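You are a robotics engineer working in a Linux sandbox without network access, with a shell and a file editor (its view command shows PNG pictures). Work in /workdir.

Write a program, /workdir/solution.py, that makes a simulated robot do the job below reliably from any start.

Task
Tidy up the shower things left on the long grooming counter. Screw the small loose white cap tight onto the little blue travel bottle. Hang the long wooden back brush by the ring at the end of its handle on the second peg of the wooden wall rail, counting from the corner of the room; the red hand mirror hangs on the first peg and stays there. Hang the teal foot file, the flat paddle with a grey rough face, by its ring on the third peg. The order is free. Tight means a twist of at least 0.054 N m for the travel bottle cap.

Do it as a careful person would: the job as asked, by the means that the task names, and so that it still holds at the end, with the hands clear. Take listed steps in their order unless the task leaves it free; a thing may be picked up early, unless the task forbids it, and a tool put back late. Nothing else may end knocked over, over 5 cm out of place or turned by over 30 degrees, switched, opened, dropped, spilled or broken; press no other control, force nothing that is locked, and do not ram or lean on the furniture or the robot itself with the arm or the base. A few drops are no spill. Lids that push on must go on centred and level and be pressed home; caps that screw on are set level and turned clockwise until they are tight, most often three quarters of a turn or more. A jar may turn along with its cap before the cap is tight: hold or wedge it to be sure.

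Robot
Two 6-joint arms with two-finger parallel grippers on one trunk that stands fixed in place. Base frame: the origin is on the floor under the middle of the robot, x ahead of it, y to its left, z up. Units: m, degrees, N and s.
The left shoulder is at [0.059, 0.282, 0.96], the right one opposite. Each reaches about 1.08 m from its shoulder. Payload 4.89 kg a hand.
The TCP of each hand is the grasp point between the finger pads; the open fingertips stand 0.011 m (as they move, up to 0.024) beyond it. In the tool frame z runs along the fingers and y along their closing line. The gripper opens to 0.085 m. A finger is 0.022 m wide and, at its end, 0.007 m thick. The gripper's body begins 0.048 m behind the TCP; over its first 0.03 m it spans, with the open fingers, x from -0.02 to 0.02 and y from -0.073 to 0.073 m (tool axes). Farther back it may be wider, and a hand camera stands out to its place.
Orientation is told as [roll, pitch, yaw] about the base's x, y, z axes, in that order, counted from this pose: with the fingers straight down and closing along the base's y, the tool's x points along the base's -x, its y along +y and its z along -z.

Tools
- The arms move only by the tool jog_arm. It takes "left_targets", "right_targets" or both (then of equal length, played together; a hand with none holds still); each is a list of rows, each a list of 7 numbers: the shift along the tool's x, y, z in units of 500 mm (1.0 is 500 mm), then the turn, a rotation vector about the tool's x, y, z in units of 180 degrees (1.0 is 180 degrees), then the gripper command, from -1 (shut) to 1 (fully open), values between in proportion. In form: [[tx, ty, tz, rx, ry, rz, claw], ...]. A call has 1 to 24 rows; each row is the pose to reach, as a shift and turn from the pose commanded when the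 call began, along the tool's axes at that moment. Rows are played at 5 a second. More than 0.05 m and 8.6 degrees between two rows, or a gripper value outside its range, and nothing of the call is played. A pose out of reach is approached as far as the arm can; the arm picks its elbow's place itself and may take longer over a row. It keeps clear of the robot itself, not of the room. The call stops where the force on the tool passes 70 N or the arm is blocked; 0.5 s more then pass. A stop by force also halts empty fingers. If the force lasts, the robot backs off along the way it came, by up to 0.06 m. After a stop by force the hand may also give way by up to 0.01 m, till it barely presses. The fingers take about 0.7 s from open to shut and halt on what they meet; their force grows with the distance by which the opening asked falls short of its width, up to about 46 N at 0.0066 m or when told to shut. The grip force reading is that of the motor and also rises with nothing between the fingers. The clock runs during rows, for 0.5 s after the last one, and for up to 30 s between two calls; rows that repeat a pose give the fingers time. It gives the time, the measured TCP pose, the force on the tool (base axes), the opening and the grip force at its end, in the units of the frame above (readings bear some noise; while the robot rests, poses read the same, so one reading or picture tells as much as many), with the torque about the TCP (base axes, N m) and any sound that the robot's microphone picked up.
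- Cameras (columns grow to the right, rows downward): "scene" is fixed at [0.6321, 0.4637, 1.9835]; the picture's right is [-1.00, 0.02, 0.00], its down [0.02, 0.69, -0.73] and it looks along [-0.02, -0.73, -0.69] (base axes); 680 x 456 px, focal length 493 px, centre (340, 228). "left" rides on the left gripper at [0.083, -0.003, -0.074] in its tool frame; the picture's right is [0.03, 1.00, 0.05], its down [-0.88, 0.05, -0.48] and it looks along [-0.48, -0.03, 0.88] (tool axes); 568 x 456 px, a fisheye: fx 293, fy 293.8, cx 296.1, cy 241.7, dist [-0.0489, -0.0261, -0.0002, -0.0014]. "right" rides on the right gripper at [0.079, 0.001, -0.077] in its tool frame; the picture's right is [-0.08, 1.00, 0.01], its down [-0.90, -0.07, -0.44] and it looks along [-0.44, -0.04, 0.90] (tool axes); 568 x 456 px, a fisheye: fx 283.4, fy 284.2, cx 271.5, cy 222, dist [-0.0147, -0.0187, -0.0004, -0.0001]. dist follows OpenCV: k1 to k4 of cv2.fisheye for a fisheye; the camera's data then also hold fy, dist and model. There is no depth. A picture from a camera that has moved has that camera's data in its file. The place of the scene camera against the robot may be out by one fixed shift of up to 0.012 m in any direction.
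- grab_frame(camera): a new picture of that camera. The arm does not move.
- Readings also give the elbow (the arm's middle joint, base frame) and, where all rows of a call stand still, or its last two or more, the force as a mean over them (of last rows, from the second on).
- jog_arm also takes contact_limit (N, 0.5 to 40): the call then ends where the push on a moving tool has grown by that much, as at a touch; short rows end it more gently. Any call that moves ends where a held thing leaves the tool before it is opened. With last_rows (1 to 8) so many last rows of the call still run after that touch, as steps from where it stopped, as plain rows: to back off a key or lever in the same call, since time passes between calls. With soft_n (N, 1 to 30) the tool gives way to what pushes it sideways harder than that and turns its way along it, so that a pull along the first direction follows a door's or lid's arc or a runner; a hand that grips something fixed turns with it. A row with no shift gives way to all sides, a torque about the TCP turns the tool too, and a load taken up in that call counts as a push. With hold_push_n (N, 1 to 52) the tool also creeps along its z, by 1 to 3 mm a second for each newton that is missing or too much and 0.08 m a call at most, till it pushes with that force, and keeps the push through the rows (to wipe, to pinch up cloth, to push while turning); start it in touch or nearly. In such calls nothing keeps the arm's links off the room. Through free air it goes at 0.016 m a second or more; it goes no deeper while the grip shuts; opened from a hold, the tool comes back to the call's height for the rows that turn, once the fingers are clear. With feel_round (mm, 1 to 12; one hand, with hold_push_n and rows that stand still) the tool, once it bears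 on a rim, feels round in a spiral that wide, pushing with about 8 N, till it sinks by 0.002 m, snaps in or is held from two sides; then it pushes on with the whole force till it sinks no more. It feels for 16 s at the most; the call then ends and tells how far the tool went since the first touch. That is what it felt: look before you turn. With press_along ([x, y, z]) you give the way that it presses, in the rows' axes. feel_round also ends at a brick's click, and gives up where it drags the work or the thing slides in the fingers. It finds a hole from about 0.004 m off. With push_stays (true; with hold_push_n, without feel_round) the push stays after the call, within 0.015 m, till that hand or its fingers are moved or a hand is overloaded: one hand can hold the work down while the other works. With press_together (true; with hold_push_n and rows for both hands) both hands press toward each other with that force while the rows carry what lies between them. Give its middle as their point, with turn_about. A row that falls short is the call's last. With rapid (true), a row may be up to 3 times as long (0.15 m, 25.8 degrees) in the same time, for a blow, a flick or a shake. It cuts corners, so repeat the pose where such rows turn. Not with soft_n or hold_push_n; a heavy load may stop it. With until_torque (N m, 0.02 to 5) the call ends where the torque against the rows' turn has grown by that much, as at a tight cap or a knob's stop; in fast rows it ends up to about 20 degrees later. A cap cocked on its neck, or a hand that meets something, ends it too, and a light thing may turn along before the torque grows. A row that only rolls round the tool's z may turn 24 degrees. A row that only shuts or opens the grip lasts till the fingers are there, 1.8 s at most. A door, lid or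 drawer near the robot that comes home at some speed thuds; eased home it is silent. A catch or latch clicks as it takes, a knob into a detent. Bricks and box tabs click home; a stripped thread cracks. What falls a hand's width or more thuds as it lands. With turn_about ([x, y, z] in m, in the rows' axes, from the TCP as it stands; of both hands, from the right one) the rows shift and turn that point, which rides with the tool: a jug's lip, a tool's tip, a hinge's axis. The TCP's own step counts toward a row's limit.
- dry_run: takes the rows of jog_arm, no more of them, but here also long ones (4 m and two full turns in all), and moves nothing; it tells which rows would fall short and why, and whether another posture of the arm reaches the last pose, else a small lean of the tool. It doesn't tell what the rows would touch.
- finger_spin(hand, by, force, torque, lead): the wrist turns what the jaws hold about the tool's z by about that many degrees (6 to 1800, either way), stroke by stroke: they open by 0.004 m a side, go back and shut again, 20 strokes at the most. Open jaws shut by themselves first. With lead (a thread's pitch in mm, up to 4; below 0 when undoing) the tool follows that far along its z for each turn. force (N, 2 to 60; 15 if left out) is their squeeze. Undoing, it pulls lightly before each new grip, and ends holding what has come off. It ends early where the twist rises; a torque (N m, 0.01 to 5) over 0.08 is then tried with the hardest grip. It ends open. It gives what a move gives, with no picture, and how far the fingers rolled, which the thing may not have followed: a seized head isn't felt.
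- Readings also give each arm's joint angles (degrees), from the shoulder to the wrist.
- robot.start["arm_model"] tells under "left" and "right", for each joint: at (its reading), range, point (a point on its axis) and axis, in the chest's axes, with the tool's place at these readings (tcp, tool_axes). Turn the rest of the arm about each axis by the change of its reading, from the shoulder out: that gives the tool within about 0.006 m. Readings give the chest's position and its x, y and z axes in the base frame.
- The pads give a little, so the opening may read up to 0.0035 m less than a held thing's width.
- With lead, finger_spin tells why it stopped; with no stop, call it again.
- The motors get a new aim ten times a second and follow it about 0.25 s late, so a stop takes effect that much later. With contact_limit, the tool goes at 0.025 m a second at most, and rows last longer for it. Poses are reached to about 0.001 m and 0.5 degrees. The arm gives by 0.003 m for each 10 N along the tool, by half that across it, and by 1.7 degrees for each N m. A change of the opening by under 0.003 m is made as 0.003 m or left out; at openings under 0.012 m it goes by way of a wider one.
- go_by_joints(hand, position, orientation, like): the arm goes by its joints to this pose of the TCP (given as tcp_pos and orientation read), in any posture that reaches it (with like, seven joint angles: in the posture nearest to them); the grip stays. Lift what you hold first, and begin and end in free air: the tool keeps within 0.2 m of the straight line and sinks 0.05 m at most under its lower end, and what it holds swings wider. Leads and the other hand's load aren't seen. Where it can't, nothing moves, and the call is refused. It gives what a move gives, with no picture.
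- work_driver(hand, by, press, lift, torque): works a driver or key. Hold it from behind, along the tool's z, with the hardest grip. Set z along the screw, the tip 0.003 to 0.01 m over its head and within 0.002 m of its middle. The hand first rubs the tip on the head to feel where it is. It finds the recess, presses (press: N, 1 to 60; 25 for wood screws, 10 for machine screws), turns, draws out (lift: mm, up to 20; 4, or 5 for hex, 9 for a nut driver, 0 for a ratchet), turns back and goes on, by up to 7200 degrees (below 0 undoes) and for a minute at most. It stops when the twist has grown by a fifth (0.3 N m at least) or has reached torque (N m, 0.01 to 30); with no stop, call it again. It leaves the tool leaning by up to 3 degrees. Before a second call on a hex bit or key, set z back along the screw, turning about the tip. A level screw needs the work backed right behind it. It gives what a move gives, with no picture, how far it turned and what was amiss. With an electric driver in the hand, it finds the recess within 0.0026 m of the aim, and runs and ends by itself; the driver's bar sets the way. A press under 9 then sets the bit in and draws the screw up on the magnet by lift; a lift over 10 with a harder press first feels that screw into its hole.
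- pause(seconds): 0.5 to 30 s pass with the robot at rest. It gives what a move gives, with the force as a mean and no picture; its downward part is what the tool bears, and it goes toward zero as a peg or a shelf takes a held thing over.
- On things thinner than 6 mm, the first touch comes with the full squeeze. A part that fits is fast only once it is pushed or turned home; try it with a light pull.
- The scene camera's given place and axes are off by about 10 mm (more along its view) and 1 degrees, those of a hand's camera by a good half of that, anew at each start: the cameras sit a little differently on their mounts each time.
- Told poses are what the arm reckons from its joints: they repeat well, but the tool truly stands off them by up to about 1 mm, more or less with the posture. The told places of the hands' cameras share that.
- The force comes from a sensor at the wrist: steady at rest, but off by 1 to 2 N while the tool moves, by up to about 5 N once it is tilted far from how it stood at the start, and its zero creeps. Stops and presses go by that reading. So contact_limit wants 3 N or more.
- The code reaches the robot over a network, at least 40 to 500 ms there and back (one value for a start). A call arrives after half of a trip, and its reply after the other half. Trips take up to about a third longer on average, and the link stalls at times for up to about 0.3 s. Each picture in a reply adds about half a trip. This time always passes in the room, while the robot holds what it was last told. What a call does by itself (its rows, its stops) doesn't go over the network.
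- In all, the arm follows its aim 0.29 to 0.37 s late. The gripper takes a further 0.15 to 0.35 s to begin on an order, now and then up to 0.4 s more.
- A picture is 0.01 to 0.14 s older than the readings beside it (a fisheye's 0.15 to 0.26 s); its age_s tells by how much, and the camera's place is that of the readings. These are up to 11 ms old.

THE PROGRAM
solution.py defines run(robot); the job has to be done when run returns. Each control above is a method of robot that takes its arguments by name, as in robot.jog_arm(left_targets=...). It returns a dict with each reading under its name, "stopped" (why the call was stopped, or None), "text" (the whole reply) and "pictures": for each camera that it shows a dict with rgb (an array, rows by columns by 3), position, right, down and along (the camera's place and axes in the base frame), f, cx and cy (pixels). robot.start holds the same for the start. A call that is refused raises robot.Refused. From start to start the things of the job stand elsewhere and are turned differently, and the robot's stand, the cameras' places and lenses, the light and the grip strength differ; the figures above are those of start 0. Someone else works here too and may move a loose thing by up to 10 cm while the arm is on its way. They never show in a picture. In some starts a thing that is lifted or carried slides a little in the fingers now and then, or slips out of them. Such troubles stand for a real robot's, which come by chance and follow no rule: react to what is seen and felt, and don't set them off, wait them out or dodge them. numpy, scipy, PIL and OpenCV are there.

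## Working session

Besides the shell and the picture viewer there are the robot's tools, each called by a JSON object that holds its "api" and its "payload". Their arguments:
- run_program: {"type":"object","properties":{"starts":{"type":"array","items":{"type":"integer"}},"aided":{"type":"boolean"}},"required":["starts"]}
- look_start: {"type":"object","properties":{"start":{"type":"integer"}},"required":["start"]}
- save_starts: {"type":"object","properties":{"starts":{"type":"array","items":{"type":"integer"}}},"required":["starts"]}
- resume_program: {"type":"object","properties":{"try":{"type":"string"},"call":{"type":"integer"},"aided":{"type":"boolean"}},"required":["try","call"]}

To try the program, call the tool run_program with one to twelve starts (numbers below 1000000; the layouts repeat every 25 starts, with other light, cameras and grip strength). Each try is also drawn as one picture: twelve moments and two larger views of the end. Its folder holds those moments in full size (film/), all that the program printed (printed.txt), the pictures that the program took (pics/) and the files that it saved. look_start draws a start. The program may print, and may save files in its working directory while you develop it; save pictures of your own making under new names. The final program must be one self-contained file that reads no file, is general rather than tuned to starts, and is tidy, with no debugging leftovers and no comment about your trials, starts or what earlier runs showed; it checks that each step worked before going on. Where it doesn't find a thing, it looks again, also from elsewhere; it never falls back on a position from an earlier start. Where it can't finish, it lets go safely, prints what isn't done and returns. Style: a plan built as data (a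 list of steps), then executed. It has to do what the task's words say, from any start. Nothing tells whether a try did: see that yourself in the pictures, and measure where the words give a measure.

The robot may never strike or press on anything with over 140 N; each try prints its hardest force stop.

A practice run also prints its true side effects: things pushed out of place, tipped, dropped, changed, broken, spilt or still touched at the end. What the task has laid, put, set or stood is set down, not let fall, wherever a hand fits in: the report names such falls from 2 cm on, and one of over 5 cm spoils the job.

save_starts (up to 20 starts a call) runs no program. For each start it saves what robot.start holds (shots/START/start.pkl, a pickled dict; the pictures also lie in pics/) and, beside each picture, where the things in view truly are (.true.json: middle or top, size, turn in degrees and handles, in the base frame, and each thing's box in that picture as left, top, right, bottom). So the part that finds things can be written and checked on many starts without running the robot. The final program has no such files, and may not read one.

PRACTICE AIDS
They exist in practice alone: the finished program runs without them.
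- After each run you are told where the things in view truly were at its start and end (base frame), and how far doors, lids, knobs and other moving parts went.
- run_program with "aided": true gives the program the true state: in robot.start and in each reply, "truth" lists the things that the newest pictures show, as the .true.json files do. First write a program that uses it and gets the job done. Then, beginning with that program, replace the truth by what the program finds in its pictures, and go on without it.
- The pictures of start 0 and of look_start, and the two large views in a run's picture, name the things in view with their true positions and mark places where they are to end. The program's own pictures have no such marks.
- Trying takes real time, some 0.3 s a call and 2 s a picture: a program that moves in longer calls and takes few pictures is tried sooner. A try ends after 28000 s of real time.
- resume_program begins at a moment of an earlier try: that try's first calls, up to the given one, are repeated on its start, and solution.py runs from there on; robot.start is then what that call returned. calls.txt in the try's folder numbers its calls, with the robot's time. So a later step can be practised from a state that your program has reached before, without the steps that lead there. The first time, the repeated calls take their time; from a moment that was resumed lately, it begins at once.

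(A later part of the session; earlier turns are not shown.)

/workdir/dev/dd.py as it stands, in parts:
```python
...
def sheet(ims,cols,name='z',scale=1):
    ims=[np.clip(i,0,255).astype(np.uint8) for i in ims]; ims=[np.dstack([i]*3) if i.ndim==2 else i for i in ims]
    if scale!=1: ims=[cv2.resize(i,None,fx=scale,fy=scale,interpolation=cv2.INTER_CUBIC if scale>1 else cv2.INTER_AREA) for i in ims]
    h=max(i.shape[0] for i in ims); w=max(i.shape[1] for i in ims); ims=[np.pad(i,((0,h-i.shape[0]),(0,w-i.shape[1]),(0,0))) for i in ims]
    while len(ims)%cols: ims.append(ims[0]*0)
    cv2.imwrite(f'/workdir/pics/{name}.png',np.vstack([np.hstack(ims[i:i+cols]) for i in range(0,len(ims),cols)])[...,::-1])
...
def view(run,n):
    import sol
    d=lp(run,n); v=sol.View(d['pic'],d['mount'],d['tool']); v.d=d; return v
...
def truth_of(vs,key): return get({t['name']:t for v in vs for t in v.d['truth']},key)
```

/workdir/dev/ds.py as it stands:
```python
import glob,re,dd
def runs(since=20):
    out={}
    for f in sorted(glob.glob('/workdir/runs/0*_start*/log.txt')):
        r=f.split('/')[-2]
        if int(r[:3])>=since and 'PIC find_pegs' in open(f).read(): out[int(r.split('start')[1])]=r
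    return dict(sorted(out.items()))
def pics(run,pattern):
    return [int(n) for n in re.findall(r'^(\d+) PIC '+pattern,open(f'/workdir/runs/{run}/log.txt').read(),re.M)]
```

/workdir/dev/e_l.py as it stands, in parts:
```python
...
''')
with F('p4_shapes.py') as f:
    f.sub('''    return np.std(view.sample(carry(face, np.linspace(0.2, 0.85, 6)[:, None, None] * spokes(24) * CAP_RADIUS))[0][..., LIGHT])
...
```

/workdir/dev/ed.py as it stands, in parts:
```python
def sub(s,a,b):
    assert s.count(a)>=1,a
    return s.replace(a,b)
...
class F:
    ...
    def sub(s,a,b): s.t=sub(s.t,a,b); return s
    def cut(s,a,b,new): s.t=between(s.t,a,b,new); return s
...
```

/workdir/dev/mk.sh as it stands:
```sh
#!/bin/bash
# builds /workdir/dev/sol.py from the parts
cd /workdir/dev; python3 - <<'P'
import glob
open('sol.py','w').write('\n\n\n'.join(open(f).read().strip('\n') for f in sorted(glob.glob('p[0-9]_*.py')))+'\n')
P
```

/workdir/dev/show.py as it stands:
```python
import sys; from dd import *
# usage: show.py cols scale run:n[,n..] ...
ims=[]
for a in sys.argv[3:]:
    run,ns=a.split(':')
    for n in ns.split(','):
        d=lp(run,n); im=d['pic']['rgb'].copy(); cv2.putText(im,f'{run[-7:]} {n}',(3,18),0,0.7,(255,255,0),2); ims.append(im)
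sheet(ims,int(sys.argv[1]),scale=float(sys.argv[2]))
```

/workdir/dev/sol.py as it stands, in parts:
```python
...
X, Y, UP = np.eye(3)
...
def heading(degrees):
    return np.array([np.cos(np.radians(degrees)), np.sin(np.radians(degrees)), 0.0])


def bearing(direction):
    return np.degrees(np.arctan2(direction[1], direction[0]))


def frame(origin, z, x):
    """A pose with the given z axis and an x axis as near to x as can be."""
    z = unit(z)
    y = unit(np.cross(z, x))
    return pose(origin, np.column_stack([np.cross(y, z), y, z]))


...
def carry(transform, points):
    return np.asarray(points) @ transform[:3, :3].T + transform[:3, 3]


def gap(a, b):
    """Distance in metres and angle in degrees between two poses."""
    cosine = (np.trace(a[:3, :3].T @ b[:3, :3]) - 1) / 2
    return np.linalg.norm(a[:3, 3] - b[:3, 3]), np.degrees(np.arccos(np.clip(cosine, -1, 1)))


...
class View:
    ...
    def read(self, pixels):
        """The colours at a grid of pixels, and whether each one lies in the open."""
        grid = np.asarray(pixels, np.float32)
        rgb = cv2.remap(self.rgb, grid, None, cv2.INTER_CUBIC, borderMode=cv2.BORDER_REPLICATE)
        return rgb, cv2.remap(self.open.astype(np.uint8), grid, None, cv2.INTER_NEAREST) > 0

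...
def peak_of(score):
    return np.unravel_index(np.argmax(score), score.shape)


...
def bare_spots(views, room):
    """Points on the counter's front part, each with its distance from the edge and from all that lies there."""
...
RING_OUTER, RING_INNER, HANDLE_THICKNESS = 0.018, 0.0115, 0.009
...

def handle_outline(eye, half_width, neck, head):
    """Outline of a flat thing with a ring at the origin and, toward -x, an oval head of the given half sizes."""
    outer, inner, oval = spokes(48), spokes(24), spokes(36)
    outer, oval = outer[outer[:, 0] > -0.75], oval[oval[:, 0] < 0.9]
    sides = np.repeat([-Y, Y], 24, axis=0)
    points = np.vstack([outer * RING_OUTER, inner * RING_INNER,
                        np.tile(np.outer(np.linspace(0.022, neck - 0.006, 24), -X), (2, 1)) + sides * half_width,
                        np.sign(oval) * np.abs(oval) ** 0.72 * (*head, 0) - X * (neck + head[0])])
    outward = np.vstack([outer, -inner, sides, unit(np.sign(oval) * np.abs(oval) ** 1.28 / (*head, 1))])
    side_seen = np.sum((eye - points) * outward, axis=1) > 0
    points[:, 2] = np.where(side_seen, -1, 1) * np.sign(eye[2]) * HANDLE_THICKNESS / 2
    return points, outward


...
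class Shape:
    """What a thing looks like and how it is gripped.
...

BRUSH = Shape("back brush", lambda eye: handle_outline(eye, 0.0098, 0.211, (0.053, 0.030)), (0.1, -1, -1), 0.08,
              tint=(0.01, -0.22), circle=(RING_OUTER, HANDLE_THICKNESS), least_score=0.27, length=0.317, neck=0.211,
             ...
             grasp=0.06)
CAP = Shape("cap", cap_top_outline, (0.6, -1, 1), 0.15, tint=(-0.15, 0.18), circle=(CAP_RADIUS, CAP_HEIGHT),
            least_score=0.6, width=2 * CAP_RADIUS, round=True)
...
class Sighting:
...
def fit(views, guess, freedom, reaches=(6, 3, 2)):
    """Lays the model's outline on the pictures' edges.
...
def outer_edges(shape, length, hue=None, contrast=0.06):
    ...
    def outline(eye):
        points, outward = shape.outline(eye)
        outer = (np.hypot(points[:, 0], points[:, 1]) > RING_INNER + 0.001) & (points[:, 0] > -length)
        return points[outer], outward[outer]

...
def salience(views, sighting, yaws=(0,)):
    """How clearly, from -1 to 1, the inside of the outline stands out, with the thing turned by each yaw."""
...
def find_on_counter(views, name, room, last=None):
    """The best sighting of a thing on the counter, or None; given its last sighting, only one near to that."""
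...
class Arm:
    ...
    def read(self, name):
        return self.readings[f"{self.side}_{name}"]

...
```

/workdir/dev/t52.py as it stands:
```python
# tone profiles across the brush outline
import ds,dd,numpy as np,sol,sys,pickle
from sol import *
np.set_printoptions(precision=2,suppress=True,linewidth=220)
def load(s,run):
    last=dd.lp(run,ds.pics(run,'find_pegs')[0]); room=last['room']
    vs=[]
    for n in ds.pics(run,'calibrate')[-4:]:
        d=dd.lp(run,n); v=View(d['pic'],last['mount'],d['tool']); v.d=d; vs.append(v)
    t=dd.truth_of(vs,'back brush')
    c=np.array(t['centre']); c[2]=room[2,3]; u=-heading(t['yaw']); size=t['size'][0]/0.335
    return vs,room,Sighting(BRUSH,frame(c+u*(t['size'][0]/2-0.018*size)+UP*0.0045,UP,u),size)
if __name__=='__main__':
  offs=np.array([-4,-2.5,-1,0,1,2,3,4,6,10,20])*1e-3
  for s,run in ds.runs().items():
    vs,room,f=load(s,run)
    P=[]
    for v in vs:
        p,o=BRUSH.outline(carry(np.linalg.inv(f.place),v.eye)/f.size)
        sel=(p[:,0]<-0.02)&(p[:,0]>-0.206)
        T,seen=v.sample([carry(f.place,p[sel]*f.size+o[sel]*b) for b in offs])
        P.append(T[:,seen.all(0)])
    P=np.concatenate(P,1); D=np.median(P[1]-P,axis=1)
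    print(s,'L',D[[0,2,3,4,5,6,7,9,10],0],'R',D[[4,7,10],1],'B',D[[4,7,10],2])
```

```bash
cd /workdir/dev; cp sol.py bak/sol_028b.py; cat > e_n.py <<'E'
from ed import F
with F('p4_shapes.py') as f:
    f.sub('''def handle_outline(eye, half_width, neck, head):
    """Outline of a flat thing with a ring at the origin and, toward -x, an oval head of the given half sizes."""''','''def top_face(half_width, neck, head):
    """Top face of a flat thing with a ring at the origin and, toward -x, an oval head of the given half sizes."""''')
    f.sub('''    side_seen = np.sum((eye - points) * outward, axis=1) > 0
''','''    return points + UP * HANDLE_THICKNESS / 2, outward


def with_sides(eye, points, outward):
    """The outline of a flat thing's face together with those of its sides that are seen."""
    side_seen = np.sum((eye - points) * outward, axis=1) > 0
''')
    f.cut('BRUSH = Shape(','CAP = Shape(','''BRUSH = Shape("back brush", lambda _eye: top_face(0.0098, 0.211, (0.053, 0.030)), (0.6, -0.5, -1), 0.08,
              tint=(0.01, -0.22), circle=(0.017, HANDLE_THICKNESS), least_score=0.3, inset=0.0033, length=0.317,
              neck=0.211, grasp=0.08)
FILE = Shape("foot file", lambda eye: with_sides(eye, *top_face(0.008, 0.086, (0.048, 0.021))), (0, -1, 0), 0.2,
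             tint=(-0.57, 0.22), circle=(RING_OUTER, HANDLE_THICKNESS), least_score=0.48, length=0.182, neck=0.086,
             grasp=0.06)
''')
    f.sub('''        points, outward = shape.outline(eye)
        outer =''','''        points, outward = with_sides(eye, *shape.outline(eye))
        outer =''')
E
cat ed.py; python3 e_n.py; ./mk.sh; grep -n -A8 '^BRUSH = ' sol.py; time python3 t50.py
```

```text
def sub(s,a,b):
    assert s.count(a)>=1,a
    return s.replace(a,b)
def between(s,a,b,new):
    i=s.index(a); j=s.index(b,i+1) if b else len(s)
    return s[:i]+new+s[j:]
class F:
    def __init__(s,n): s.n=n; s.t=open(n).read()
    def sub(s,a,b): s.t=sub(s.t,a,b); return s
    def cut(s,a,b,new): s.t=between(s.t,a,b,new); return s
    def __enter__(s): return s
    def __exit__(s,e,*a):
        if e is None: open(s.n,'w').write(s.t)
473:BRUSH = Shape("back brush", lambda _eye: top_face(0.0098, 0.211, (0.053, 0.030)), (0.6, -0.5, -1), 0.08,
474-              tint=(0.01, -0.22), circle=(0.017, HANDLE_THICKNESS), least_score=0.3, inset=0.0033, length=0.317,
475-              neck=0.211, grasp=0.08)
476-FILE = Shape("foot file", lambda eye: with_sides(eye, *top_face(0.008, 0.086, (0.048, 0.021))), (0, -1, 0), 0.2,
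477-             tint=(-0.57, 0.22), circle=(RING_OUTER, HANDLE_THICKNESS), least_score=0.48, length=0.182, neck=0.086,
478-             grasp=0.06)
479-CAP = Shape("cap", cap_top_outline, (0.6, -1, 1), 0.15, tint=(-0.15, 0.18), circle=(CAP_RADIUS, CAP_HEIGHT),
480-            least_score=0.6, width=2 * CAP_RADIUS, round=True)
481-LYING_CAP = replace(CAP, outline=lying_cap_outline, circle=(0.0085, 0.015), round=False)
brush med 0.35 [0.24 0.25 0.27 0.27 0.27 0.28] [81  1 10 80 28 56]
d med 0.57 [0.46 0.47 0.48 0.49 0.49 0.49] [ 1 80 81 10 37 63]
file med 0.43 [0.19 0.19 0.2  0.21 0.24 0.34] [63 36 13 38 11  7]
d med 0.56 [0.35 0.37 0.4  0.49 0.5  0.51] [63 36 11 61 59 30]
cap med 0.37 [0.26 0.33 0.33 0.33 0.33 0.33] [ 7  3 60 38  4 28]
d med 0.50 [0.39 0.44 0.45 0.46 0.46 0.47] [ 7 62 29 60 58 80]
bottle med 0.60 [0.28 0.29 0.31 0.36 0.36 0.39] [80 30  8 59 33 55]
d med 0.61 [0.35 0.37 0.4  0.41 0.43 0.44] [30 80  8 59 33 76]
real	2m15.076s
user	4m21.997s
sys	0m6.125s
```

```bash
cd /workdir/dev; cat t44.py; cat wrap.py | head -90
```

```text
import glob,re,sys,collections,numpy as np
S=collections.defaultdict(list)
for f in sorted(glob.glob(f'/workdir/runs/{sys.argv[1]}_start*/log.txt')):
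    L=open(f).read().split('\n'); who=None; last=None
    for i,l in enumerate(L):
        m=re.match(r'(\d+) PIC (.*)',l)
        if m: who=m.group(2).split('>'); n=m.group(1)
        m=re.match(r'   = (\w+) ([\w ]+?) \[.*support ([\d.]+)',l)
        if m: S[(who[-2] if who[-1]=='measure_ring' else '',who[-1],m.group(1),m.group(2))].append((float(m.group(3)),f.split('/')[-2][:3]+'_'+f.split('start')[1][:-8]+':'+n))
for k,v in sorted(S.items()):
    v.sort(); print(' '.join(k),len(v),'med',v[len(v)//2][0],' '.join('%.2f(%s)'%x for x in v[:3]))


# ---------------- development logging ----------------
import pickle, sys, time, traceback
_run = run


class _Proxy:
    def __init__(s, robot):
        s.r, s.start, s.Refused, s.n, s.log, s.job, s.last = robot, robot.start, robot.Refused, 0, open("log.txt", "w"), None, {}

    def w(s, *a):
        print(*a, file=s.log, flush=True)

    def local(s, p):
        return np.round(np.array(p) * 1000, 1).tolist()

    def __getattr__(s, name):
        def call(**kw):
            r = getattr(s.r, name)(**kw)
            s.n += 1
            who = [f.name for f in traceback.extract_stack()[:-1]]
            who = [n for n in who[who.index("attempt") + 1 if "attempt" in who else 0:] if n not in ("play", "move", "swing", "_swing", "<genexpr>", "traced_call", "_faulty_play", "rest", "look_from", "look")]
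            who = ">".join(who[-3:])
            if name == "grab_frame":
                pic = dict(r["pictures"][kw["camera"]]); pic["rgb"] = cv2.imencode(".png", np.ascontiguousarray(pic["rgb"]))[1]
                j = s.job
                pickle.dump(dict(pic=pic, tool=j.right.tool, truth=r.get("truth"), room=j.room, mount=j.calibration.mount if j.calibration else None, who=who, pegs=j.pegs, held=j.load and j.load.held.place), open(f"p{s.n:03d}.pkl", "wb"))
                s.w(s.n, "PIC", who)
            elif name != "pause" or "twist" in who:
                d = "left" if "left_targets" in kw or kw.get("hand") == "left" else "right"
                text = " | ".join(l for l in r["text"].split("\n") if not l.startswith(("left_", "right_", "chest", "t:", "right joints", "left joints")))
                s.w(s.n, r["t"], who, d[0], {k: v for k, v in kw.items() if np.isscalar(v)} or "", s.local(r[d + "_tcp_pos"]), "q6", r[d + "_joint angles"][6], "F", r[d + "_contact_force"], "Mz", r[d + "_moment"][2], "w", r[d + "_width"], r[d + "_finger_force"], text.replace("; the commanded pose is now the measured one", "")[:200])
            for t in r.get("truth") or []:
                if any(k in t["name"] for k in ("back brush", "foot file", "travel")):
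                    now = (t["centre"], t.get("yaw"), t.get("tilt"))
                    if s.last.get(t["name"]) != now:
                        s.last[t["name"]] = now
                        tool = pose(r["right_tcp_pos"], Rotation.from_euler("xyz", r["right_orientation"], degrees=True).as_matrix() @ FINGERS_DOWN) if "t" in r else s.job.right.tool
                        s.w("      TRUE", t["name"][-9:], s.local(now[0]), now[1:], "in hand", s.local(carry(np.linalg.inv(tool), now[0])))
            r.pop("truth", None)
            return r
        return call


def run(robot):
    global print
    P = _Proxy(robot)
    init = Job.__init__
    def hooked(self, robot):
        P.job = self
        init(self, robot)
    Job.__init__ = hooked
    def trace(name, only=None):
        f = globals()[name]
        def traced_call(*a, **k):
            t = time.process_time(); r = f(*a, **k)
            if only is None or sys._getframe(1).f_code.co_name in only:
                if isinstance(r, Sighting):
                    P.w("   =", name, next((n for n, v in globals().items() if v is r.shape), r.shape.name), P.local(r.point), "yaw %.1f size %.3f support %.2f" % (bearing(r.place[:3, 0]), r.size, r.support), "in hand", P.local(carry(np.linalg.inv(P.job.right.tool), r.point)), "%.1fs" % (time.process_time() - t))
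                else:
                    P.w("   =", name, {k: P.local(v[:3, 3]) for k, v in r.items()} if isinstance(r, dict) else np.round(r, 4).tolist() if isinstance(r, np.ndarray) else r)
            return r
        globals()[name] = traced_call
    for name in ("find_on_counter", "find_fallen", "best_fit", "find_pegs", "find_rail", "hangs_on", "hollowness", "counter_height"):
        trace(name)
    trace("fit", ("confirm",))
    real = print
    def both(*a, **k):
        real(*a, **k)
        if "file" not in k:
            real("!!!!", *a, file=P.log, flush=True)
            if sys.exc_info()[0] not in (None, Setback): real("BUG", file=sys.stdout); real(traceback.format_exc(), file=P.log, flush=True)
    print = both
    _run(P)
```

```bash
cd /workdir/dev; cat > t54.py <<'E'
# brush follow + confirm on recorded close views
import glob,re,dd,numpy as np,sol,sys
from sol import *
from multiprocessing import Pool
np.set_printoptions(precision=2,suppress=True,linewidth=220)
J=[]
for f in sorted(glob.glob('/workdir/runs/02[4-8]_start*/log.txt')):
    run=f.split('/')[-2]; L=[l for l in open(f).read().split('\n') if 'PIC' in l or l.startswith('   =')]
    for i,l in enumerate(L):
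        if l.endswith('pick_by_handle>follow') and 'BRUSH' in L[i+1]:
            c=next((int(m.split()[0]) for m in L[i+1:i+6] if m.endswith('take>confirm')),None)
            if c and not any(m.endswith('follow') for m in L[i+1:i+4]): J.append((run,int(l.split()[0]),c))
def one(j):
    run,n,c=j; v=dd.view(run,n); room=v.d['room']; f=find_on_counter([v],'back brush',room)
    if f is None: return [np.nan]*9
    t=dd.truth_of([v],'back brush'); ce=np.array(t['centre']); u=-heading(t['yaw']); size=t['size'][0]/0.335
    T=frame(ce+u*(t['size'][0]/2-0.018*size),UP,u); e=carry(np.linalg.inv(T),carry(f.place,-X*0.08))*1e3
    g=fit([dd.view(run,c)],f,(0.003,0.003,0,0,0,1,0.02),(10,4,2))
    return [f.support,f.support*salience([v],f)[0],(f.size/size-1)*100,e[0]+80,e[1],(bearing(f.place[:3,0])-bearing(u)+180)%360-180,g.support,gap(g.place,f.place)[0]*1e3,t.get('tilt') or 0]
R=np.array(Pool(2).map(one,J)); print(len(R),'none',[j for j,r in zip(J,R) if np.isnan(r[0])])
J=[j for j,r in zip(J,R) if not np.isnan(r[0])]; R=R[~np.isnan(R[:,0])]
for k,n in enumerate('support score size along across yaw csupport cgap tilt'.split()):
    o=np.argsort(R[:,k]); print(n,'med %.2f sd %.2f'%(np.median(R[:,k]),R[:,k].std()),R[o[:3],k],R[o[-3:],k],J[o[0]],J[o[-1]])
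E
time python3 t54.py
```

```text
70 none [('024_start8', 105, 111)]
support med 0.89 sd 0.04 [0.79 0.79 0.79] [0.94 0.94 0.95] ('027_start8', 186, 192) ('024_start9', 58, 64)
score med 0.78 sd 0.06 [0.56 0.56 0.57] [0.84 0.85 0.87] ('026_start13', 183, 189) ('027_start57', 63, 69)
size med -0.16 sd 0.40 [-0.98 -0.93 -0.91] [0.52 0.64 0.78] ('028_start51', 66, 72) ('025_start2', 63, 69)
along med -0.97 sd 0.64 [-3.12 -2.71 -2.51] [-0.16  0.04  0.57] ('025_start7', 63, 69) ('024_start6', 169, 175)
across med -0.10 sd 0.76 [-2.07 -1.22 -1.14] [1.77 1.85 1.89] ('028_start75', 80, 86) ('027_start51', 228, 234)
yaw med -0.42 sd 0.37 [-0.82 -0.76 -0.75] [0.45 0.48 0.68] ('027_start50', 63, 69) ('026_start1', 229, 235)
csupport med 0.90 sd 0.10 [0.18 0.72 0.73] [0.99 1.   1.  ] ('027_start51', 147, 153) ('027_start62', 63, 69)
cgap med 0.29 sd 0.14 [0.03 0.05 0.07] [0.63 0.69 0.69] ('027_start53', 63, 69) ('027_start51', 63, 69)
tilt med 0.00 sd 45.63 [0. 0. 0.] [176. 176. 176.] ('024_start0', 77, 83) ('024_start6', 169, 175)
real	0m19.205s
user	0m36.550s
sys	0m0.951s
```

```bash
cd /workdir/dev; grep -A3 '^153 PIC' ../runs/027_start51/log.txt | cut -c1-200; grep -A3 '^105 PIC' ../runs/024_start8/log.txt | cut -c1-200; python3 show.py 3 1 024_start8:105 027_start51:147,153
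```

```text
153 PIC pick_by_handle>take>confirm
   = fit BRUSH [804.5, -89.1, 872.3] yaw 88.2 size 1.015 support 0.19 in hand [80.3, -0.4, 70.8] 0.0s
!!!! hang the back brush: the back brush is not where it was
154 270.1 recover>let_go>grip r  [803.7, -169.9, 942.5] q6 99.4 F [-0.6, 0.3, 0.0] Mz 0.0 w 0.0523 0.1 
105 PIC hang>pick_by_handle>follow
   = find_on_counter BRUSH [680.3, -188.0, 881.4] yaw -112.8 size 1.016 support 0.90 in hand [99.4, 1.0, 118.6] 0.4s
107 PIC hang>pick_by_handle
   = find_on_counter None
```

View /workdir/pics/z.png

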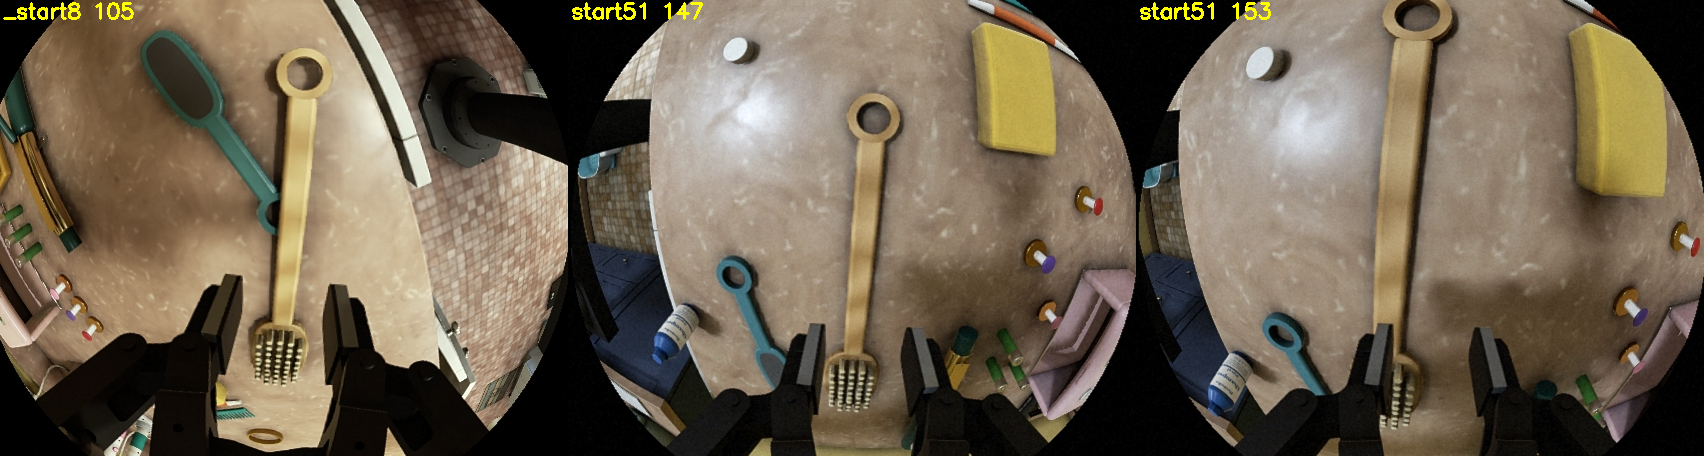

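```bash
cd /workdir/dev; cat > t55.py <<'E'
import ds,dd,numpy as np,sol
from sol import *
from t52 import load
R=ds.runs(); ims=[]; rows=[]
for s in R:
    vs,room,t=load(s,R[s]); P,free=bare_spots(vs,room)
    m=max(free[peak_of(-np.linalg.norm(P-carry(t.place,-X*d),axis=2))] for d in np.arange(0,0.3,0.01))
    rows.append((round(m*1e3),s,round(free.max()*1e3)))
    if s in (80,1,28,62,0,54): ims.append(np.where(free>0,80+free*2500,0).T)
print(sorted(rows)[::-1][:10], sorted(r[2] for r in rows)[:5])
dd.sheet(ims,3,scale=2)
E
python3 t55.py
```

```text
[(9, 1, 124), (6, 80, 111), (0, 81, 108), (0, 78, 124), (0, 77, 117), (0, 76, 118), (0, 75, 112), (0, 63, 114), (0, 62, 89), (0, 61, 112)] [86, 89, 96, 97, 98]
```

View /workdir/pics/z.png

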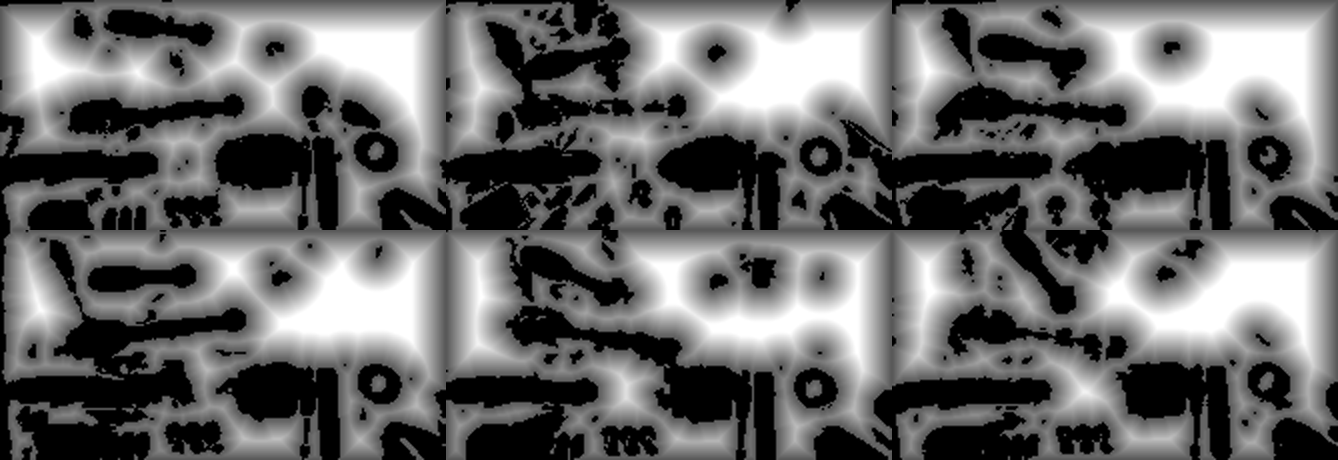

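```bash
cd /workdir/dev; sed -i "s/if 'All done' in L:/if 'All done' in L and ds.pics(run,'hang>look_at_rail'):/" t56.py; time python3 t56.py
```

```text
room med 0.75 [0.305 0.377 0.377 0.392 0.395] [80 62 55  5 38] [0.882 0.884 0.908]
dh med 2.10 [-13.5  -13.4  -12.2  -11.75 -11.3 ] [32 50 63 53  3] [13.7 16.  16.1]
brush1 med 0.17 [0.118 0.119 0.121 0.121 0.126] [62 36 37 35 78] [9. 9. 9.]
file1 med 0.73 [0.375 0.586 0.638 0.654 0.662] [53 61 26 56 59] [9. 9. 9.]
brush2 med 0.17 [0.1   0.12  0.121 0.127 0.13 ] [ 6  9 36 35 62] [9. 9. 9.]
file2 med 0.70 [0.569 0.614 0.617 0.629 0.632] [53 56 26 59 63] [9. 9. 9.]
empty med 0.03 [-9. -9. -9. -9. -9.] [25 38 33 34 32] [0.036 0.039 0.062]
real	0m59.737s
user	1m57.219s
sys	0m0.971s
```

```bash
cd /workdir/dev; awk 'length>120' sol.py; cat sol.py wrap.py > ../solution.py; timeout 500 python3 fake.py 0 2>&1 | tail -3
```

```text
0 t 363 101 q5 151 apart 0.18 [-0.024, 0.055, -0.005, 0.152, 0.061, 0.031, 0.108, 0.067] ['0(27.0, 8.0, 0.0) turn 5', '1(27.0, 8.0, 0.0) turn 5', 'All done.']
```

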